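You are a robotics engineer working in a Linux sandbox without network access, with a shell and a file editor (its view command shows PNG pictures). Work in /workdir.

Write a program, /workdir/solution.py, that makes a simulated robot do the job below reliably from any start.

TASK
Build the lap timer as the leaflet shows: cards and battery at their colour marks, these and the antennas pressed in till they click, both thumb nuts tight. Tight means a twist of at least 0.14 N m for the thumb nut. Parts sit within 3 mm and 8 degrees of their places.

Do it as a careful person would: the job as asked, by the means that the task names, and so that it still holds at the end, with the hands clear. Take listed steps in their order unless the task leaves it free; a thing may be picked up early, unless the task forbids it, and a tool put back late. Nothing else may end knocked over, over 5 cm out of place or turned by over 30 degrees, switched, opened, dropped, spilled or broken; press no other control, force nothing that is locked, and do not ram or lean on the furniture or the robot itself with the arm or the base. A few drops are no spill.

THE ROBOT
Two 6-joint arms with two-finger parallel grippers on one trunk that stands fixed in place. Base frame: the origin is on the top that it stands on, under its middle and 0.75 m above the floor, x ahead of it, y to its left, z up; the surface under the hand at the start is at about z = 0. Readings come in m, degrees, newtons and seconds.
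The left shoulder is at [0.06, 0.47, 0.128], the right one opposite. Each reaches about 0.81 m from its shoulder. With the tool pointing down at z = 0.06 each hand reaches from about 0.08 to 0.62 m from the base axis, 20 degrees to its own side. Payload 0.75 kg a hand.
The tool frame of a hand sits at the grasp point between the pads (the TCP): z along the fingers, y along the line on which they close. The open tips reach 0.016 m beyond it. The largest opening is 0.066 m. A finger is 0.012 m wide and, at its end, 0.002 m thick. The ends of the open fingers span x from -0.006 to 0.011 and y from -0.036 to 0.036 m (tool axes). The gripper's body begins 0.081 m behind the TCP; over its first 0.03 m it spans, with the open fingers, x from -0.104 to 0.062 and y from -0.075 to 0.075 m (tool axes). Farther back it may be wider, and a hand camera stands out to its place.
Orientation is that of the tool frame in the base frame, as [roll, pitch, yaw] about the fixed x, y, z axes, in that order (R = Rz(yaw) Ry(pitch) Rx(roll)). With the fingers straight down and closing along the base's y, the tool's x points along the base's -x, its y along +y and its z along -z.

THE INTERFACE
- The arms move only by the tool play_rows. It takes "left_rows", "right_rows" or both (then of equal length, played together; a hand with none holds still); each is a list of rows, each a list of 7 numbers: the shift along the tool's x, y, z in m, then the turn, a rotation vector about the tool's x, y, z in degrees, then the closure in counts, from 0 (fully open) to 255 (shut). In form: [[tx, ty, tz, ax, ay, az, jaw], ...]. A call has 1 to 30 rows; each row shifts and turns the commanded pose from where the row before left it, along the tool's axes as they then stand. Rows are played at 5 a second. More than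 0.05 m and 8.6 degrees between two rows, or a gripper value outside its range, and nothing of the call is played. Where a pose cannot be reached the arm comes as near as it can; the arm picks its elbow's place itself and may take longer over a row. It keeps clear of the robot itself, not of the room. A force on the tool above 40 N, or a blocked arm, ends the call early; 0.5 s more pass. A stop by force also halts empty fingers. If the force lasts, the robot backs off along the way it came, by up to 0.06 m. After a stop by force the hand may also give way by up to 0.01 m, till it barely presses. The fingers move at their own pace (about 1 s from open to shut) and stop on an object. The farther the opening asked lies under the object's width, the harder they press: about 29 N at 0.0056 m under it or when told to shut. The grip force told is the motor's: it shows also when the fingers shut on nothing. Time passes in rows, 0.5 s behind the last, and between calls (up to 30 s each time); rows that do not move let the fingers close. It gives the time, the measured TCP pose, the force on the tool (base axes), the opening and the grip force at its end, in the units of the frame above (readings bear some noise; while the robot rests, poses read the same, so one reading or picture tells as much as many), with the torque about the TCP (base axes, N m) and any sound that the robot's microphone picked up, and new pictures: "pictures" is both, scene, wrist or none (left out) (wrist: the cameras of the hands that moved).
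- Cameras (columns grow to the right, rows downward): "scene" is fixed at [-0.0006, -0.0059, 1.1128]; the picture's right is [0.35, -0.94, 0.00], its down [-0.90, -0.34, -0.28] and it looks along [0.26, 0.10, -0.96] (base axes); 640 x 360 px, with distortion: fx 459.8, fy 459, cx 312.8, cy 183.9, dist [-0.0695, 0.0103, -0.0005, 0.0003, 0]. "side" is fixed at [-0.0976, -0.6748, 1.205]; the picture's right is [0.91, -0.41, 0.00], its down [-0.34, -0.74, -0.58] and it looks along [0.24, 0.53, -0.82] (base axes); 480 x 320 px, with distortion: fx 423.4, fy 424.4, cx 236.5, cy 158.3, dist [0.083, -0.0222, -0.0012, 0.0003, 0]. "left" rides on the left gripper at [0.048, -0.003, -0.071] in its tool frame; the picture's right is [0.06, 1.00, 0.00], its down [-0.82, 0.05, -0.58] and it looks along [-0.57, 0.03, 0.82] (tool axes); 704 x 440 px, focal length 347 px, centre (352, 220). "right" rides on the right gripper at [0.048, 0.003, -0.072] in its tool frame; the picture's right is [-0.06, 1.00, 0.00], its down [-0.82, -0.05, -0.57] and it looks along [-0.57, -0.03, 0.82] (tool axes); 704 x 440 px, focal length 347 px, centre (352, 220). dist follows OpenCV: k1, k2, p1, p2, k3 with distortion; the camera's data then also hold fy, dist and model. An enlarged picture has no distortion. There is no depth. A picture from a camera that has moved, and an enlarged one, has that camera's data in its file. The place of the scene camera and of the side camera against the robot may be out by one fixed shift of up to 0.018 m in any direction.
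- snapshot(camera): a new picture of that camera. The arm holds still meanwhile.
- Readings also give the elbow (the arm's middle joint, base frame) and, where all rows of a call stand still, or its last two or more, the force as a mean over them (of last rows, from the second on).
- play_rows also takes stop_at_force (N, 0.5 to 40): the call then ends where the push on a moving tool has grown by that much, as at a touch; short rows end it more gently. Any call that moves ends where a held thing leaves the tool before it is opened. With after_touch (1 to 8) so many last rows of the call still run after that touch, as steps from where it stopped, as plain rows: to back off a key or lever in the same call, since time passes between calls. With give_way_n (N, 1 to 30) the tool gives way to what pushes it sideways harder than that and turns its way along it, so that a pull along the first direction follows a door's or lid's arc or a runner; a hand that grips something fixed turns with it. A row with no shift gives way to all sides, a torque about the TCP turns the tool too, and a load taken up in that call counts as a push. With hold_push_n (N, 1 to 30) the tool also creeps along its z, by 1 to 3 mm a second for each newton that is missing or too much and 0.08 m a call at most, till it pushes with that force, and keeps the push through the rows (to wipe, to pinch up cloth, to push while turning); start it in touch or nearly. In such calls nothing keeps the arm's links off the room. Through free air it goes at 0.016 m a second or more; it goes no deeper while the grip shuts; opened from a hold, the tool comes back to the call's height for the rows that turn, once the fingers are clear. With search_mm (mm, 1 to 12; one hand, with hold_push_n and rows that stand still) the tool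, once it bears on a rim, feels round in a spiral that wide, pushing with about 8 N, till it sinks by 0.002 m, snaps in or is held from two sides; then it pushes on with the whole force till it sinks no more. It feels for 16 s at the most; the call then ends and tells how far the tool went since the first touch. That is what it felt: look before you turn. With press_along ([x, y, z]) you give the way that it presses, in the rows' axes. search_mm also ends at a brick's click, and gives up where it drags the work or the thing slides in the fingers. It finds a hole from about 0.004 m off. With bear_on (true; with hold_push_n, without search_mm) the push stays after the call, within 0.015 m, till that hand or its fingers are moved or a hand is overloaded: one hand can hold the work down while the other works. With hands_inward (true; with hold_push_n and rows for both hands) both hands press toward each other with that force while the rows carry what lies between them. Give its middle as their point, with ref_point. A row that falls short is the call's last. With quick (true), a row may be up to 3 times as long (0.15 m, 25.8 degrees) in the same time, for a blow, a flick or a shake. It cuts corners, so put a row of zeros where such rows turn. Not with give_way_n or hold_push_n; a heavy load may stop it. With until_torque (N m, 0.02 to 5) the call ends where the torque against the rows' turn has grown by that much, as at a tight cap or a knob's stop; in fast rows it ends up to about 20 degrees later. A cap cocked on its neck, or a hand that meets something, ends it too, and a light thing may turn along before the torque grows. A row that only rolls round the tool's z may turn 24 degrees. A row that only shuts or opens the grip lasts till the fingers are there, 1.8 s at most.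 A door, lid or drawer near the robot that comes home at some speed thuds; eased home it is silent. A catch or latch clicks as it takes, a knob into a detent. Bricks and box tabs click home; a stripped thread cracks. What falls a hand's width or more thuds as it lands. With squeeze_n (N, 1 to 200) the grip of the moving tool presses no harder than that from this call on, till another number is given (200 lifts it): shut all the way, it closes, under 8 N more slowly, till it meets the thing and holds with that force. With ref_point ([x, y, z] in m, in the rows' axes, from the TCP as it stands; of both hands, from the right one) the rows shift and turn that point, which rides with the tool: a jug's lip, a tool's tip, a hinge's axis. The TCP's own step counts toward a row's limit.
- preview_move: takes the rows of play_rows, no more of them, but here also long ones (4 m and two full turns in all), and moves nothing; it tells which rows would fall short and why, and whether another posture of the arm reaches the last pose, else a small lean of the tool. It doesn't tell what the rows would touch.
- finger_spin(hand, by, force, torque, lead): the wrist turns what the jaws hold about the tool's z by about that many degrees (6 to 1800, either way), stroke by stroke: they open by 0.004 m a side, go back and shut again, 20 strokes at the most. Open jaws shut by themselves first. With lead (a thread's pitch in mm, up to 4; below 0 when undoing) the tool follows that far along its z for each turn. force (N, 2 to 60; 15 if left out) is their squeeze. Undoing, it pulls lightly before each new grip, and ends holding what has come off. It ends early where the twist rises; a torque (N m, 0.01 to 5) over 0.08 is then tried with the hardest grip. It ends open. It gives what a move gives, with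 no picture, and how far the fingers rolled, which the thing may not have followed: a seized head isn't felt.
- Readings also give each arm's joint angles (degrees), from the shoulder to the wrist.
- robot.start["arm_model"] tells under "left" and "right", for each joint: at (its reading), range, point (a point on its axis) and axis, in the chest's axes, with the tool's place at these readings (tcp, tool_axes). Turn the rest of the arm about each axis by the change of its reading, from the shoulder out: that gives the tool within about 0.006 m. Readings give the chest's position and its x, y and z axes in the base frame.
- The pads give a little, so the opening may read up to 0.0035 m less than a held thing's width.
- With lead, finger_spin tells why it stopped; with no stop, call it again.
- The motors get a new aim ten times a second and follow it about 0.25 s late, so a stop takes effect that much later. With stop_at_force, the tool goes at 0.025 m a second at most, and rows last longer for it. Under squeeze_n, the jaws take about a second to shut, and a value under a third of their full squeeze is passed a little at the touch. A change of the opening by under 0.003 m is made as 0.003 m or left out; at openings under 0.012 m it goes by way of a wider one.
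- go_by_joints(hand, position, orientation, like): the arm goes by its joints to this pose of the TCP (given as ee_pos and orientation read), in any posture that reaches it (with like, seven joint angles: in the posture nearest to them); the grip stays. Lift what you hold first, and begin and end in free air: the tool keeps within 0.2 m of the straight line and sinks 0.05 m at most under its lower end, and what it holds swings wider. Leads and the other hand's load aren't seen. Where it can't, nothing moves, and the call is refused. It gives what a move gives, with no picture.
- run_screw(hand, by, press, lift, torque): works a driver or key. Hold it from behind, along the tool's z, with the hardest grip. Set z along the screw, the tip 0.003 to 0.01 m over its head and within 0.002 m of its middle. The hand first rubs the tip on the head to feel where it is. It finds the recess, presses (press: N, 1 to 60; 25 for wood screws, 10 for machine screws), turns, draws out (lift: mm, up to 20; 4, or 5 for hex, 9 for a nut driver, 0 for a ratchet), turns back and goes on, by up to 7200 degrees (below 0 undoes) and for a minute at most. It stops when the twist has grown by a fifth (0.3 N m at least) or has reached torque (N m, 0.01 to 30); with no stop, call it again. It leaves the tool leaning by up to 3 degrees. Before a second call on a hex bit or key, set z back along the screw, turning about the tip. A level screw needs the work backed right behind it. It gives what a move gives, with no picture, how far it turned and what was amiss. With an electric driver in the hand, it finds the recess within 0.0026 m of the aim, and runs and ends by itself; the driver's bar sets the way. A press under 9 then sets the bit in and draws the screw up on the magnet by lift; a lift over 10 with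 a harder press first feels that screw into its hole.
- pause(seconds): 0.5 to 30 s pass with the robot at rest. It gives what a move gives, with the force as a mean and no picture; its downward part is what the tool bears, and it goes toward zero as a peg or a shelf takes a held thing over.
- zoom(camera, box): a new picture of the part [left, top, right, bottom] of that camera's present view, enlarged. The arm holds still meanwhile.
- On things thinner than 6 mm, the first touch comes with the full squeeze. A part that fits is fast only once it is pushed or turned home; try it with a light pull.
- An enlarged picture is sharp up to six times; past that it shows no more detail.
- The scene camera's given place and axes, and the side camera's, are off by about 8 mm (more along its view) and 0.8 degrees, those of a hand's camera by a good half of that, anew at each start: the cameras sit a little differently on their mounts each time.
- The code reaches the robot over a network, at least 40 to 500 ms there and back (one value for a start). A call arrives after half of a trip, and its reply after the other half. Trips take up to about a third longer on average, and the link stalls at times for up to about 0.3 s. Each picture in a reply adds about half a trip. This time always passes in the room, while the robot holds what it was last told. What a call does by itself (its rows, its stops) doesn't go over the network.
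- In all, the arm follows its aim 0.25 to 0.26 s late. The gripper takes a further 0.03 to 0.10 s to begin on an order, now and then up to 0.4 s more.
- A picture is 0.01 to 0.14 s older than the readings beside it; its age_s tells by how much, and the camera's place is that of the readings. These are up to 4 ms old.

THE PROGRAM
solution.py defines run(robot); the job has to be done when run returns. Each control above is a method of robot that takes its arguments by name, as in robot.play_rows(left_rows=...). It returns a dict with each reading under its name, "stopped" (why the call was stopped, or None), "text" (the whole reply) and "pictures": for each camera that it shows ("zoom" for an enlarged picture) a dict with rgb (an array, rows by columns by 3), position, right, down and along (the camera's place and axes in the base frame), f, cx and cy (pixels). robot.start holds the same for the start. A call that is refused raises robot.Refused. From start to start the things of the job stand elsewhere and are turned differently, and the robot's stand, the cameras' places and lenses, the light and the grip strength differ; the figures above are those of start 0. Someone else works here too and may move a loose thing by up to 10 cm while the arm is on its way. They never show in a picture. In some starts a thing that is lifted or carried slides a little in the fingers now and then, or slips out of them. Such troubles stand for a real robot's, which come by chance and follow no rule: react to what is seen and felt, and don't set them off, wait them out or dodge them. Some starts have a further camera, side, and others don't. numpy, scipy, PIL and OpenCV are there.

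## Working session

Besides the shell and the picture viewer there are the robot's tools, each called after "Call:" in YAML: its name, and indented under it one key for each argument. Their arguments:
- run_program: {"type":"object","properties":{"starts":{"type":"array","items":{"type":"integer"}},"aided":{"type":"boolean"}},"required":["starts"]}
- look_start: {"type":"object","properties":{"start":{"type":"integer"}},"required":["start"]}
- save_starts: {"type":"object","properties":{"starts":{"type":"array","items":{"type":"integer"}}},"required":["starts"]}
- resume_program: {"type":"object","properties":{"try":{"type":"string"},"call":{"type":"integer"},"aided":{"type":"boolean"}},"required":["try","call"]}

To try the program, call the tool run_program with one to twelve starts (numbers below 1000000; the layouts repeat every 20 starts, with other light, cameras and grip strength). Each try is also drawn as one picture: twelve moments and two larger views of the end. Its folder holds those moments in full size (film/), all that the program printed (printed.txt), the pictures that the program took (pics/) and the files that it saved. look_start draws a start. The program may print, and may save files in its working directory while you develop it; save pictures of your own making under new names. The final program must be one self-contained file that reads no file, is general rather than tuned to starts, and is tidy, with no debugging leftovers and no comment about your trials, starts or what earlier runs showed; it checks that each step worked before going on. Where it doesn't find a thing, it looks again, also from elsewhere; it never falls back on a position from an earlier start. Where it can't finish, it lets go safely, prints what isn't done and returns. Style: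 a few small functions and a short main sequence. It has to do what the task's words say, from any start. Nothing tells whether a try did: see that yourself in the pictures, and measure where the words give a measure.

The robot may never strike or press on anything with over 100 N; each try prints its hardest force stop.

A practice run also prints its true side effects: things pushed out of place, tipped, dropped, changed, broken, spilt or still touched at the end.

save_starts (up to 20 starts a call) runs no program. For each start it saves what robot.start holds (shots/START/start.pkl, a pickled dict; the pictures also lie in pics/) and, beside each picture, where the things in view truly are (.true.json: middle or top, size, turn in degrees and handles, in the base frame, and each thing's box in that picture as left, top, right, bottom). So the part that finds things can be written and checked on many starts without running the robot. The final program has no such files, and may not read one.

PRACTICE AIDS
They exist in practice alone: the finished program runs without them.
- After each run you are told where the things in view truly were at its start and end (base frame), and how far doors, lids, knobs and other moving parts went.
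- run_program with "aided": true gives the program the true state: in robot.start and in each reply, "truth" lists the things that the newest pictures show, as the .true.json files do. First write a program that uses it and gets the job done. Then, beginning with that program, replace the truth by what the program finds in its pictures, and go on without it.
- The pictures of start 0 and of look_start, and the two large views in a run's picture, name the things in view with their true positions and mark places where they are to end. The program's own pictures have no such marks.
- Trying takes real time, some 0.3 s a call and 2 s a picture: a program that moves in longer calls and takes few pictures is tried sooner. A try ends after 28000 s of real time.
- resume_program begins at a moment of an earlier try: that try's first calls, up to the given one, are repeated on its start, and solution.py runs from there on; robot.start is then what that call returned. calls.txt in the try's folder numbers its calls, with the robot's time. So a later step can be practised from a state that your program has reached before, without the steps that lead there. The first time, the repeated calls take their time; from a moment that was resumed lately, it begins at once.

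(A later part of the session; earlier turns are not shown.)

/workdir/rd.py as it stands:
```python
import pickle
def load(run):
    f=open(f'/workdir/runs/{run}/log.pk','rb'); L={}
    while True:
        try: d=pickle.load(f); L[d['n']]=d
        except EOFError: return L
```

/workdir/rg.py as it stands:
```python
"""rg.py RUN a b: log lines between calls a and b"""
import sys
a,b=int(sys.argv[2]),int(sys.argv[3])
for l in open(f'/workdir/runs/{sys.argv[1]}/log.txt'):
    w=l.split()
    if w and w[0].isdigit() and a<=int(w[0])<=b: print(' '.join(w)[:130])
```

```bash
cd /workdir && python3 rg.py 034_start272 94 236 | grep -v "land\|refused\|press 1[26]" | cut -c1-80 | head -32; ls runs/034_start272/d01*part.jpg runs/034_start266/d02[78]*part.jpg | tr '\n' ' '
```

```text
94 see base 503/575 -0.6 0.1 -2.4 0.1 -0.1 -0.0 | res -0.5 0.1 -1.9 0.0 -0.1 -0.
94 base 204.7 -160.7 -175.5 | le_(413,-55) re(264,175) ye(275,249) bl(257,138) o
94 t132 TAKE red card right w34 tilt45 at 263.6 175.1 14.0
98 see part 54/58 -2.3 -0.9 -0.6 0.5 -0.7 -0.6 | res -0.2 0.0 -0.6 0.5 -0.7 -0.1
107 see part 63/74 -0.1 -0.1 -0.4 0.3 -0.4 -0.0 | res -0.1 -0.0 -0.3 0.3 -0.4 -0
119 shut 32.8
121 t179 INSERT
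126 see part 54/55 0.0 -0.1 -0.8 0.9 0.5 -0.4 | res -0.1 -0.0 -0.4 0.9 0.4 -0.3
126 see base 156/189 -0.2 0.6 -0.2 0.0 0.0 0.3 | res 0.0 0.0 -0.1 0.0 0.0 0.0
134 press 8 -0.7 -0.4 8.0 tilt 0.5 F -1.7 -0.3 17.7
137 press 20 -0.5 -0.5 7.6 tilt 0.4 F -1.4 -1.9 28.8
141 see part 51/54 -0.2 -0.0 -1.6 0.1 -0.4 -0.1 | res -0.2 -0.0 -0.8 0.1 -0.3 -0
141 see base 156/190 0.2 -0.1 -0.0 0.0 0.0 -0.1 | res 0.0 -0.0 -0.0 0.0 0.0 -0.0
150 press 8 -0.6 0.3 6.1 tilt 0.4 F -0.1 -3.5 15.0
153 press 20 0.2 0.5 5.5 tilt 0.3 F -0.5 -0.5 25.4
157 see part 54/55 -0.4 0.0 -1.6 0.0 0.0 -0.1 | res -0.2 -0.0 -0.9 0.0 -0.1 -0.1
157 see base 156/188 -0.3 0.1 -0.1 0.0 0.0 -0.0 | res -0.0 0.0 -0.0 0.0 0.0 -0.0
170 press 8 -0.6 2.2 6.2 tilt 0.4 F 0.4 -0.9 13.5
173 press 20 0.4 2.1 5.3 tilt 0.1 F -1.1 -1.4 25.2
177 see part 58/59 -0.2 0.0 -1.5 0.0 0.2 -0.2 | res -0.2 -0.0 -0.8 0.0 0.1 -0.2
177 see base 153/187 0.1 -0.2 0.1 0.0 0.0 0.0 | res -0.0 -0.0 0.1 0.0 0.0 0.0
186 press 8 -0.2 -1.7 6.0 tilt 0.3 F 0.1 -2.9 13.1
189 press 20 -0.1 -1.8 5.8 tilt 0.4 F 0.7 0.9 26.7
193 see part 59/61 -0.2 0.0 -1.4 0.1 0.1 -0.1 | res -0.2 0.0 -0.8 0.0 0.1 -0.1
193 see base 155/188 -0.1 0.1 0.4 -0.0 0.0 0.1 | res -0.1 -0.0 0.4 -0.0 0.0 0.0
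202 press 8 1.3 0.1 6.2 tilt 0.5 F -1.8 -2.9 16.3
205 press 20 7.0 0.3 2.2 tilt 0.8 F -3.7 0.2 24.4
209 see part 46/69 J0 0.5 0.0 1.2 0.0 3.4 -0.3 | res 0.2 0.0 0.9 0.0 2.7 -0.3
209 see base 154/188 -0.2 -0.1 0.3 0.0 0.0 -0.1 | res -0.1 -0.0 0.3 0.0 0.0 -0.0
218 press 8 -0.5 0.6 1.9 tilt 0.4 F -0.1 0.7 8.6
224 see part 42/70 J0 0.5 0.0 1.3 0.0 3.1 0.1 | res 0.2 0.0 1.0 -0.0 2.5 0.1
224 see base 151/195 -0.0 0.0 0.3 -0.0 0.0 -0.0 | res -0.1 -0.0 0.3 -0.0 0.0 -0.
runs/034_start266/d0272_part.jpg runs/034_start266/d0276_part.jpg runs/034_start266/d0288_part.jpg runs/034_start272/d0107_part.jpg runs/034_start272/d0126_part.jpg runs/034_start272/d0141_part.jpg runs/034_start272/d0157_part.jpg runs/034_start272/d0177_part.jpg runs/034_start272/d0193_part.jpg 
```

```bash
cd /workdir && python3 - <<'E'
import cv2,numpy as np
fs=['034_start272/d0098','034_start272/d0126','034_start272/d0193','034_start272/d0209','034_start272/d0224','034_start266/d0272','034_start266/d0276','034_start266/d0288']
T=[]
for f in fs:
    im=cv2.imread(f'runs/{f}_part.jpg')[100:450,370:690].copy(); cv2.putText(im,f[9:],(5,15),0,.5,(255,0,255)); T.append(im)
cv2.imwrite('v/a.png',np.vstack([np.hstack(T[:4]),np.hstack(T[4:])]))
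from rd import load
L=load('034_start272')
for n in (94,107,119,121,126,133,137,141,149,157,177,193,201,205,209,218,224):
    print(n,[(np.round(np.array(t['centre'])*1000).tolist(),t['tilt'],t['yaw']) for t in L[n].get('truth',[]) if t['name']=='receiver card' and (t['centre'][1]<0 or t['centre'][2]>.03 or abs(t['centre'][1]-.176)<.01)][:1],[(t['centre'],t['yaw']) for t in L[n].get('truth',[]) if t['name']=='timer base'][:1])
E
```

```text
94 [([267.0, 177.0, 26.0], 0, 170.0)] [([0.206, -0.163, 0.031], -176.0)]
107 [([267.0, 177.0, 26.0], 0, 170.0)] [([0.206, -0.163, 0.031], -176.0)]
119 [([268.0, 176.0, 25.0], 1, 170.0)] [([0.206, -0.163, 0.031], -176.0)]
121 [([269.0, 178.0, 78.0], 1, 170.0)] [([0.206, -0.163, 0.031], -176.0)]
126 [([286.0, -138.0, 61.0], 3, 94.0)] [([0.206, -0.163, 0.031], -176.0)]
133 [([286.0, -138.0, 36.0], 3, 94.0)] [([0.206, -0.163, 0.031], -176.0)]
137 [([286.0, -138.0, 36.0], 4, 94.0)] [([0.206, -0.163, 0.031], -176.0)]
141 [([286.0, -138.0, 64.0], 4, 94.0)] [([0.206, -0.163, 0.031], -176.0)]
149 [([286.0, -139.0, 36.0], 4, 94.0)] [([0.206, -0.163, 0.031], -176.0)]
157 [([286.0, -137.0, 64.0], 5, 94.0)] [([0.206, -0.163, 0.031], -176.0)]
177 [([286.0, -137.0, 64.0], 7, 94.0)] [([0.206, -0.163, 0.031], -176.0)]
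193 [([286.0, -137.0, 64.0], 7, 94.0)] [([0.206, -0.163, 0.031], -176.0)]
201 [([285.0, -138.0, 36.0], 7, 94.0)] [([0.206, -0.163, 0.031], -176.0)]
205 [([280.0, -138.0, 35.0], 20, 94.0)] [([0.206, -0.163, 0.031], -176.0)]
209 [([288.0, -137.0, 68.0], 24, 94.0)] [([0.206, -0.163, 0.031], -176.0)]
218 [([289.0, -138.0, 35.0], 23, 94.0)] [([0.206, -0.163, 0.031], -176.0)]
224 [([288.0, -137.0, 69.0], 34, 95.0)] [([0.206, -0.163, 0.031], -176.0)]
```

View /workdir/v/a.png

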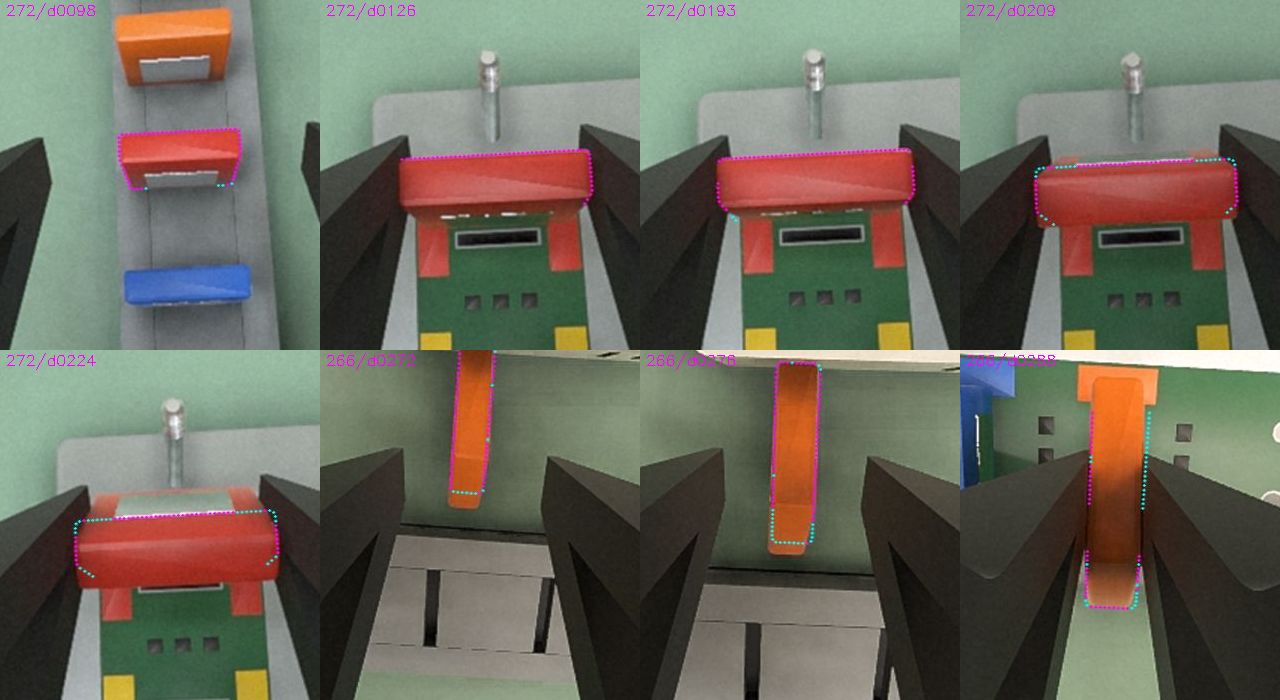

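```bash
cd /workdir && wc -l src/*.py && ls
```

```text
  108 src/1_geometry.py
  118 src/2_shapes.py
  187 src/3_vision.py
  120 src/4_parts.py
  252 src/5_robot.py
  191 src/6_planning.py
  126 src/7_cell.py
  144 src/8_finding.py
  282 src/9_actions.py
   84 src/A_main.py
 1612 total
__pycache__
build.py
core.py
dbg.py
dev.py
devrun.py
ed.py
keep
lg.py
offline.py
old
ov.py
pics
rd.py
rg.py
runs
shots
solution.py
src
start0
sv.py
t1.py
t10.py
t11.py
t12.py
t13.py
t13.sh
t14.py
t15.py
t16.py
t17.py
t18.py
t2.py
t3.py
t4.py
t5.py
t6.py
t7.py
t8.py
t9.py
te.py
tile.py
tn.py
tp.py
tq.py
ts.py
v
x29.py
x30.py
x33.py
x34.py
xcell.py
xlib.py
```

```bash
cd /workdir && cat src/1_geometry.py src/2_shapes.py src/3_vision.py
```

```text
"""Builds the lap timer: cards, battery, cover, thumb nuts and antennas, in the leaflet's order."""
import functools
import itertools

import cv2
import numpy as np
from numpy.linalg import inv, norm
from scipy.ndimage import gaussian_filter1d
from scipy.spatial import ConvexHull
from scipy.spatial.transform import Rotation

MM, DEG = 1e-3, np.pi / 180
UP = np.array([0, 0, 1.0])


class Failed(Exception):
    """A step did not work; the text says what was seen or felt."""


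# ---------------------------------------------------------------- geometry

def frame(axes=np.eye(3), origin=(0, 0, 0)):
    T = np.eye(4)
    T[:3, :3], T[:3, 3] = axes, origin
    return T


def shift(x=0, y=0, z=0):
    return frame(origin=(x, y, z))


def turn(axis, angle):
    """Rotation about "x", "y" or "z"; an array of angles gives an array of frames."""
    i, j = {"x": (1, 2), "y": (2, 0), "z": (0, 1)}[axis]
    T = np.tile(np.eye(4), np.shape(angle) + (1, 1))
    T[..., i, i] = T[..., j, j] = np.cos(angle)
    T[..., j, i], T[..., i, j] = np.sin(angle), -np.sin(angle)
    return T


def apply(T, points):
    return np.asarray(points, float) @ T[:3, :3].T + T[:3, 3]


def to_vec(T):
    return np.r_[T[:3, 3], Rotation.from_matrix(T[:3, :3]).as_rotvec()]


def from_vec(v):
    return frame(Rotation.from_rotvec(v[3:]).as_matrix(), v[:3])


def heading_of(T):
    return np.arctan2(T[1, 0], T[0, 0])


def unit(v):
    return v / (norm(v, axis=-1, keepdims=True) + 1e-12)


def ramp(x, low, high):
    return np.clip((x - low) / (high - low), 0, 1)


def spread(mm, degrees):
    """Covariance of a pose from its standard deviations along and about its own axes."""
    return np.diag(np.r_[np.full(3, MM) * mm, np.full(3, DEG) * degrees] ** 2)


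def jacobian(function, x, step=1e-6):
    """How the frame function(x) moves, in its own axes, with each entry of x."""
    back = inv(function(x))
    moves = np.array([back @ function(x + d) for d in step * np.eye(len(x))])
    return np.c_[moves[:, :3, 3], moves[:, 2, 1], moves[:, 0, 2], moves[:, 1, 0]].T / step


# ---------------------------------------------------------------- kinematics

UPPER_ARM, FOREARM, HAND = np.array([0.06, 0, 0.3]), 0.3, 0.1997
TOOL_AXES, DOWN = frame([[0, 0, 1], [0, 1, 0], [-1, 0, 0]]), turn("y", np.pi)
JOINT_LOW = np.array([-150, -90, 24, -165, 15, -168]) * DEG
JOINT_HIGH = np.array([150, 65, 165, 165, 120, 168]) * DEG


def links(mirror, q):
    """Frames of elbow, wrist and tool, from the shoulder; mirror is -1 for the left arm and 1 for the right."""
    q = np.moveaxis(q, -1, 0)
    elbow = turn("z", mirror * q[0]) @ turn("y", q[1]) @ shift(*UPPER_ARM)
    wrist = elbow @ turn("y", q[2] - np.pi / 2) @ turn("x", mirror * q[3]) @ shift(FOREARM)
    return elbow, wrist, wrist @ turn("y", q[4]) @ turn("x", mirror * q[5]) @ shift(HAND) @ TOOL_AXES


def joints_for(mirror, T):
    """Joint angles with the elbow up and the wrist bent down; NaN where T is out of reach."""
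    wrist = T[..., :3, 3] - HAND * T[..., :3, 2]
    span, upper, crank = norm(wrist, axis=-1), norm(UPPER_ARM), np.arctan2(UPPER_ARM[0], UPPER_ARM[2])
    with np.errstate(invalid="ignore"):
        lean = np.arccos(wrist[..., 2] / span) - np.arccos((upper**2 + span**2 - FOREARM**2) / (2 * upper * span))
        bend = np.arccos((span**2 - upper**2 - FOREARM**2) / (2 * upper * FOREARM))
    heading = np.arctan2(wrist[..., 1], wrist[..., 0])
    R = turn("y", np.pi / 2 - lean - bend) @ turn("z", -heading) @ T @ TOOL_AXES.T
    return np.stack([mirror * heading, lean - crank, bend + crank,
                     mirror * np.arctan2(R[..., 1, 0], -R[..., 2, 0]), np.arccos(R[..., 0, 0].clip(-1, 1)),
                     mirror * np.arctan2(R[..., 0, 1], R[..., 0, 2])], -1)


def in_range(q):
    return ((q >= JOINT_LOW) & (q <= JOINT_HIGH)).all(-1)
# ---------------------------------------------------------------- shapes (given in mm)

class Solid:
    """A convex body. With a colour, its outline is looked for in pictures."""

    def __init__(self, corners, colour=None):
        hull = ConvexHull(np.asarray(corners, float) * MM)
        self.corners, self.colour = hull.points[hull.vertices], colour
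        self.planes = np.unique(hull.equations.round(6), axis=0)

    def placed(self, T):
        return Solid(apply(T, self.corners) / MM, self.colour)

    def hides(self, eye, points, margin):
        """Whether the way from the eye to each point leads through this body."""
        rate = (points - eye) @ self.planes[:, :3].T
        crossing = (margin - self.planes[:, :3] @ eye - self.planes[:, 3]) / np.where(rate == 0, 1e-12, rate)
        return np.where(rate < 0, crossing, 0).max(1) < np.where(rate >= 0, crossing, 1).min(1)


class Outline:
    """Points on a flat border, the way out of the colour at each, and the way the face looks."""

    def __init__(self, points, outward, colour, facing=UP):
        self.points, self.outward = np.array(points, float) * MM, np.array(outward, float)
        self.colour, self.facing = colour, facing

    def placed(self, T):
        R = T[:3, :3]
        return Outline(apply(T, self.points) / MM, self.outward @ R.T, self.colour, R @ self.facing)

    def inverted(self):
        return Outline(self.points / MM, -self.outward, self.colour, self.facing)


def patch(x, y, z, length, width, colour, step=2.0):
    sides = [(1, 0, length, width), (-1, 0, length, width), (0, 1, width, length), (0, -1, width, length)]
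    marks = [([x + i * a / 2 - j * t, y + j * a / 2 + i * t, z], [i, j, 0]) for i, j, a, b in sides
             for t in np.linspace(step / 2 - b / 2, b / 2 - step / 2, max(2, int(b / step)))]
    return Outline(*zip(*marks), colour)


def disc(x, y, z, diameter, colour):
    outward = turn("z", np.arange(24) * np.pi / 12)[:, :3, 0]
    return Outline(outward * diameter / 2 + [x, y, z], outward, colour)


def block(xs, ys, zs, colour=None, rounding=0.0):
    low, high = np.array([xs, ys, zs], float).T
    signs = np.array(list(itertools.product((-1, 1), repeat=3)))[:, None]
    bulges = unit(np.array(list(itertools.product((0, 1), repeat=3)))[1:])
    return Solid(((low + high) / 2 + signs * ((high - low) / 2 + rounding * (bulges - 1))).reshape(-1, 3), colour)


def lathe(x, y, profile, colour=None):
    """A round body from (diameter, height) pairs."""
    ring = turn("z", np.arange(24) * np.pi / 12)[:, :3, 0]
    return Solid(np.vstack([ring * d / 2 + [x, y, z] for d, z in profile]), colour)


def extent(shape):
    corners = np.vstack([piece.corners if isinstance(piece, Solid) else piece.points for piece in shape])
    return corners.min(0), corners.max(0)


def finger_edges(opening):
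    """The straight borders of both fingers as the hand's camera sees them, in tool axes."""
    edges = []
    for side in (1, -1):
        for a, b, outward, count in (((8.3, 0, 16), (-1.6, -0.1, 16), (0, -side, 0), 6),
                                     ((-1.6, -0.1, 16), (-18.4, 4.6, -30), (0, -side, 0), 30),
                                     ((8.5, 2.2, 15), (13.9, 14.2, -12), (1, 0, 0), 20)):
            a, b = (np.array([x, side * (y + opening / 2 / MM), z]) for x, y, z in (a, b))
            across = unit(np.cross(b - a, [48, 0, -71] - a))
            across *= np.sign(across @ outward)
            facing = unit(np.cross(b - a, across))
            facing *= np.sign(facing @ ([48, 0, -71] - a))
            edges.append(Outline(np.linspace(a, b, count + 2)[1:-1], [across] * count, "dark", facing))
    return edges


def finger_bodies(side):
    wedge = [(8.4, 0, 16), (-1.6, 0, 16), (8.4, 2, 16), (-1.6, 2, 16), (-31, 8, -64), (24, 8, -64), (-31, 37, -64),
             (24, 37, -64)]
    return [Solid(np.multiply(wedge, [1, side, 1])), block((-31, 27.5), sorted((11 * side, 50 * side)), (-64, -46))]


def hand_balls(opening):
    """Balls (x, y, z, radius) that fill the hand, in tool axes."""
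    balls = [(52, 0, -80, 27), (0, 0, -145, 48), (0, 0, -200, 48),
             *((x, y, -101, 25) for x in (-15, 15) for y in (-55, -18, 18, 55)),
             *((x, y, -104, 29) for x in (-50, -82) for y in (-10, 10))]
    for back, side in itertools.product((0.015, 0.07, 0.15, 0.25, 0.38, 0.54, 0.74, 1), (1, -1)):
        radius = 1 + 13.5 * back
        balls += [(x, side * (opening / 2 / MM + 8 * back + radius), 16 - 80 * back, radius)
                  for x in np.linspace(radius - 1.6 - 29.4 * back, 8.4 + 15.6 * back - radius, 3)]
    return np.array(balls) * MM


def box_balls(low, high):
    """Points spread through a box, as balls of no size."""
    steps = [np.linspace(a, b, 2 + int((b - a) / (25 * MM))) for a, b in zip(low, high)]
    return np.array(list(itertools.product(*steps, [0])))


def carry(T, balls):
    """Balls at one pose or at each of an array of poses."""
    centres = balls[:, :3] @ np.swapaxes(T[..., :3, :3], -1, -2) + T[..., None, :3, 3]
    return np.concatenate([centres, np.broadcast_to(balls[:, 3:], centres.shape[:-1] + (1,))], -1)


def gap_between(balls, others):
    distance = norm(balls[..., None, :3] - others[..., None, :, :3], axis=-1)
    return (distance - balls[..., None, 3] - others[..., None, :, 3]).min((-1, -2))


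FINGERS = {side: finger_bodies(side) for side in (1, -1)}
PAD, OPEN = np.array([3.4, 0, 9]) * MM, 66 * MM
# ---------------------------------------------------------------- vision

HUES = {"red": (3, 12), "orange": (24, 11), "yellow": (52, 12), "blue": (220, 22), "purple": (278, 25),
        "brass": (39, 14), "tan": (37, 12), "green": (125, 40)}


def likeness(rgb, colour, lenient=True):
    """How well each pixel fits a named colour, from 0 to 1. Leniently, brass may glare and black have a cast."""
    hsv = cv2.cvtColor(np.ascontiguousarray(rgb, np.float32), cv2.COLOR_RGB2HSV)
    hue, saturation, value = np.moveaxis(hsv, -1, 0)
    if colour == "dark":
        return ramp(value, 0.55, 0.4) * ramp(saturation * value - 0.05 * lenient, 0.11, 0.05)
    if colour == "table":
        return ramp(abs(hue - 118), 60, 48) * ramp(saturation, 0.04, 0.1)
    middle, width = HUES[colour]
    off = abs((hue - middle + 180) % 360 - 180)
    like = ramp(off, width + 6, width - 2) * ramp(saturation, 0.22, 0.38) * ramp(value, 0.15, 0.3)
    if lenient and colour == "brass":
        return np.maximum(like, ramp(value, 0.78, 0.86) * np.maximum(ramp(hue, 84, 74), ramp(saturation, 0.14, 0.09)))
    return like


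class View:
    """One picture. Poses of things are given in the camera's axes."""

    def __init__(self, picture):
        self.image = picture["rgb"].astype(np.float32) / 255
        self.focal, self.centre = picture["f"], np.array([picture["cx"], picture["cy"]]) - 0.5
        axes = np.array([picture["right"], picture["down"], picture["along"]]).T
        self.told_pose = frame(Rotation.from_matrix(axes).as_matrix(), picture["position"])
        self.blockers, self.maps = [], {}

    def pixels(self, T, points):
        seen = apply(T, points)
        return seen[..., :2] / np.maximum(seen[..., 2:], 1e-3) * self.focal + self.centre

    def screen(self, things):
        """Takes note of the poses and shapes of what may hide things."""
        self.blockers = [(inv(T), body, self.pixels(T, body.corners)) for T, shape in things for body in shape
                         if isinstance(body, Solid)]

    def hidden(self, points):
        uv, hidden = self.pixels(np.eye(4), points), np.zeros(len(points), bool)
        for back, body, corners in self.blockers:
            near = ((uv > corners.min(0) - 4) & (uv < corners.max(0) + 4)).all(1)
            if near.any():
                hidden[near] |= body.hides(back[:3, 3], apply(back, points[near]), 0.7 * MM)
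        return hidden

    def colour_maps(self, colour):
        """The likeness to a colour across the picture; for brass both with and without its glare."""
        if colour not in self.maps:
            soft = cv2.GaussianBlur(self.image, (0, 0), 0.8)
            self.maps[colour] = [cv2.GaussianBlur(likeness(soft, colour, lenient), (0, 0), 2)
                                 for lenient in {True, colour != "brass"}]
        return self.maps[colour]

    def spots(self, colour, angle):
        """Rays to the middles of the spots of a colour, and their sizes as angles; angle is the size looked for."""
        found = {}
        for like, level in itertools.product(self.colour_maps(colour), (0.15, 0.32, 0.6)):
            blurred = cv2.GaussianBlur(like, (0, 0), angle * self.focal / 11)
            _, _, stats, middles = cv2.connectedComponentsWithStats(np.uint8(blurred > level))
            for middle, size in zip(middles[1:], np.sqrt(stats[1:, cv2.CC_STAT_AREA]) / self.focal):
                found.setdefault(tuple(middle // 4), []).append((np.r_[(middle - self.centre) / self.focal, 1], size))
        return [min(alike, key=lambda spot: abs(spot[1] - angle)) for alike in found.values()]

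    def border(self, part, T):
        """Points on a part's border as seen from here, and the outward way at each in the picture."""
        if isinstance(part, Solid):
            uv = self.pixels(T, part.corners)
            ring = cv2.convexHull(uv.astype(np.float32), returnPoints=False)[:, 0]
            ring = np.r_[ring, ring[0]]
            steps = np.diff(uv[ring], axis=0)
            way = np.r_[0, np.cumsum(norm(steps, axis=1))]
            at = np.linspace(1e-6, way[-1], int(np.clip(way[-1] / 3, 12, 120)), endpoint=False)
            points = np.stack([np.interp(at, way, c) for c in part.corners[ring].T], 1)
            along, outward = steps[np.searchsorted(way, at) - 1], self.pixels(T, points) - uv.mean(0)
        else:
            visible = unit(inv(T)[:3, 3] - part.points) @ part.facing > 0.3
            points, way_out = part.points[visible], part.outward[visible] * 1e-4
            uv = self.pixels(T, points)
            along = self.pixels(T, points + np.cross(part.facing, way_out)) - uv
            outward = self.pixels(T, points + way_out) - uv
        across = unit(along[:, ::-1] * [1, -1])
        return points, across * np.sign((across * outward).sum(1))[:, None]

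    def samples(self, shape, T):
        """The border points of a shape that are in plain view, their outward ways and their colours."""
        parts = [k for k, part in enumerate(shape) if part.colour]
        borders = [self.border(shape[k], T) for k in parts]
        points, across = (np.vstack(a) for a in zip(*borders))
        owner = np.repeat(parts, [len(b[0]) for b in borders])
        uv, eye = self.pixels(T, points), inv(T)[:3, 3]
        free = (uv > 3).all(1) & (uv < np.array(self.image.shape[1::-1]) - 4).all(1) & (apply(T, points)[:, 2] > 0.02)
        for k, part in enumerate(shape):
            if isinstance(part, Solid):
                free &= (owner == k) | ~part.hides(eye, points, -0.2 * MM)
        free &= ~self.hidden(apply(T, points))
        return points[free], across[free], np.array([part.colour or "" for part in shape])[owner[free]]

    def edges(self, uv, across, colours, reach):
        """For each point, how far out the picture's edge of that colour lies, and how sure that is."""
        t = np.arange(-reach - 4, reach + 4.01, 0.5)
        line, sideways = uv[:, None] + t[:, None] * across[:, None], (across[:, ::-1] * [1, -1])[:, None]
        profile = sum(cv2.remap(self.image, (line + s * sideways).astype(np.float32), None, cv2.INTER_LINEAR,
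                                borderMode=cv2.BORDER_REPLICATE) for s in (-1, 0, 1)) / 3
        slope, light_slope = (norm(gaussian_filter1d(p, 1.4, axis=1, order=1), axis=2) for p in (profile, profile**2.6))
        score = (slope >= np.roll(slope, 1, 1)) & (slope > np.roll(slope, -1, 1)) & (abs(t) <= reach)
        score = score * slope / (slope + 0.03) * np.exp(-0.5 * (t / reach) ** 2)
        for colour in set(colours) - {"any"}:
            inside, outside = (likeness(profile[colours == colour], colour, lenient) for lenient in (True, False))
            outside = np.minimum(np.roll(outside, -4, 1), np.roll(outside, -7, 1))
            score[colours == colour] *= np.roll(inside, 4, 1) * (1 - 0.85 * outside)
        rows, best = np.arange(len(uv)), score.argmax(1)
        near = (best[:, None] + np.arange(-2, 3)).clip(1, len(t) - 2)
        peak = near[rows, light_slope[rows[:, None], near].argmax(1)]
        a, b, c = (light_slope[rows, peak + k] for k in (-1, 0, 1))
        fine = (0.25 * (a - c) / np.minimum(a - 2 * b + c, -1e-9)).clip(-0.4, 0.4)
        return t[peak] + fine, ramp(score[rows, best], 0.1, 0.4)

    def match(self, shape, T, moves=np.zeros((1, 2))):
        """How well the colours fit a pose, for each of some moves across the picture, and the most they could."""
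        points, across, colours = self.samples(shape, T)
        uv, score = self.pixels(T, points), np.zeros(len(moves))
        for colour in set(colours) - {"any"}:
            inner, outer = (np.float32(moves[:, None] + (uv + side * across)[colours == colour]) for side in (-3, 3))
            score += np.max([(cv2.remap(like, inner, None, cv2.INTER_LINEAR) - cv2.remap(like, outer, None, cv2.INTER_LINEAR)).sum(1)
                             for like in self.colour_maps(colour)], 0)
        return score, (colours != "any").sum()

    def mottle(self, T, points):
        """How much the picture's brightness varies among some points."""
        return cv2.remap(self.image, np.float32(self.pixels(T, points))[None], None, cv2.INTER_LINEAR).mean(2).std()

    def slide(self, shape, T, span):
        """Moves a pose across the picture, by up to span pixels, to where the colours fit best."""
        moves = np.array(list(itertools.product(np.arange(-span, span + 1.0, 3), repeat=2)))
        move = moves[((1 + self.match(shape, T, moves)[0]) * (1 - 0.2 * (moves**2).sum(1) / span**2)).argmax()]
        return shift(*move * T[2, 3] / self.focal) @ T

    def fit(self, shape, guess, doubt, start=None, reaches=(12, 8, 5, 3, 2, 2)):
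        """Lays a shape's borders on the picture's edges; doubt is the covariance of the guess."""
        T, prior = guess if start is None else start, inv(doubt)
        for reach in reaches:
            points, across, colours = self.samples(shape, T)
            if len(points) < 8:
                return Fit(T, doubt, 0, 8)
            uv = self.pixels(T, points)
            offset, sure = self.edges(uv, across, colours, reach)
            goal = uv + offset[:, None] * across
            for scale in np.array([1, 0.5, 0.25, 0.25]) * reach:
                miss, seen = ((goal - self.pixels(T, points)) * across).sum(1), apply(T, points)
                pull = self.focal / seen[:, 2:] * np.c_[across, -(across * seen[:, :2]).sum(1) / seen[:, 2]] @ T[:3, :3]
                J = np.c_[pull, np.cross(points, pull)]
                weight = sure / (1 + (miss / max(scale, 0.7)) ** 2) ** 2 / max(1.5, scale) ** 2
                H = J.T @ (weight[:, None] * J) + prior
                T = T @ from_vec(np.linalg.solve(H, J.T @ (weight * miss) - prior @ to_vec(inv(guess) @ T)))
        hits = int(((sure > 0.3) & (abs(miss) < 1.3)).sum())
        return Fit(T, inv(H), hits, len(points))

    def noise(self, shape, T):
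        """Covariance of a fit's steady errors: blurred edges make a small thing's distance and turn unsure."""
        low, high = extent(shape)
        sizes, distance = np.sort(high - low), norm(T[:3, 3])
        blur = 1.5 * distance / self.focal
        ray = np.r_[T[:3, 3] @ T[:3, :3], 0, 0, 0] * blur / sizes[1]
        return spread(0.3 * blur / MM, blur / sizes[2] / DEG) + np.outer(ray, ray)

    def best_fit(self, shape, guess, doubt):
        """A fit that searches as widely as the guess is doubtful."""
        span = 3 * np.sqrt(np.trace(doubt[:3, :3])) * self.focal / norm(guess[:3, 3])
        fits = [self.fit(shape, guess, doubt, reaches=(8, 5, 3, 2, 2))]
        if span > 12:
            fits += [self.fit(shape, guess, doubt, self.slide(shape, shift(z=depth * MM) @ guess, min(span, 90)),
                              (20, 12, 8, 5, 3, 2, 2)) for depth in (-12, 0, 12)]
        return max(fits, key=lambda fit: fit.hits)


class Fit:
    """A fitted pose, its covariance, and how many of how many border points met an edge."""

    def __init__(self, pose, doubt, hits, count):
        self.pose, self.doubt, self.hits, self.count, self.share = pose, doubt, hits, count, hits / count

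    def good(self, least):
        return self.hits > 6 + least * self.count
```

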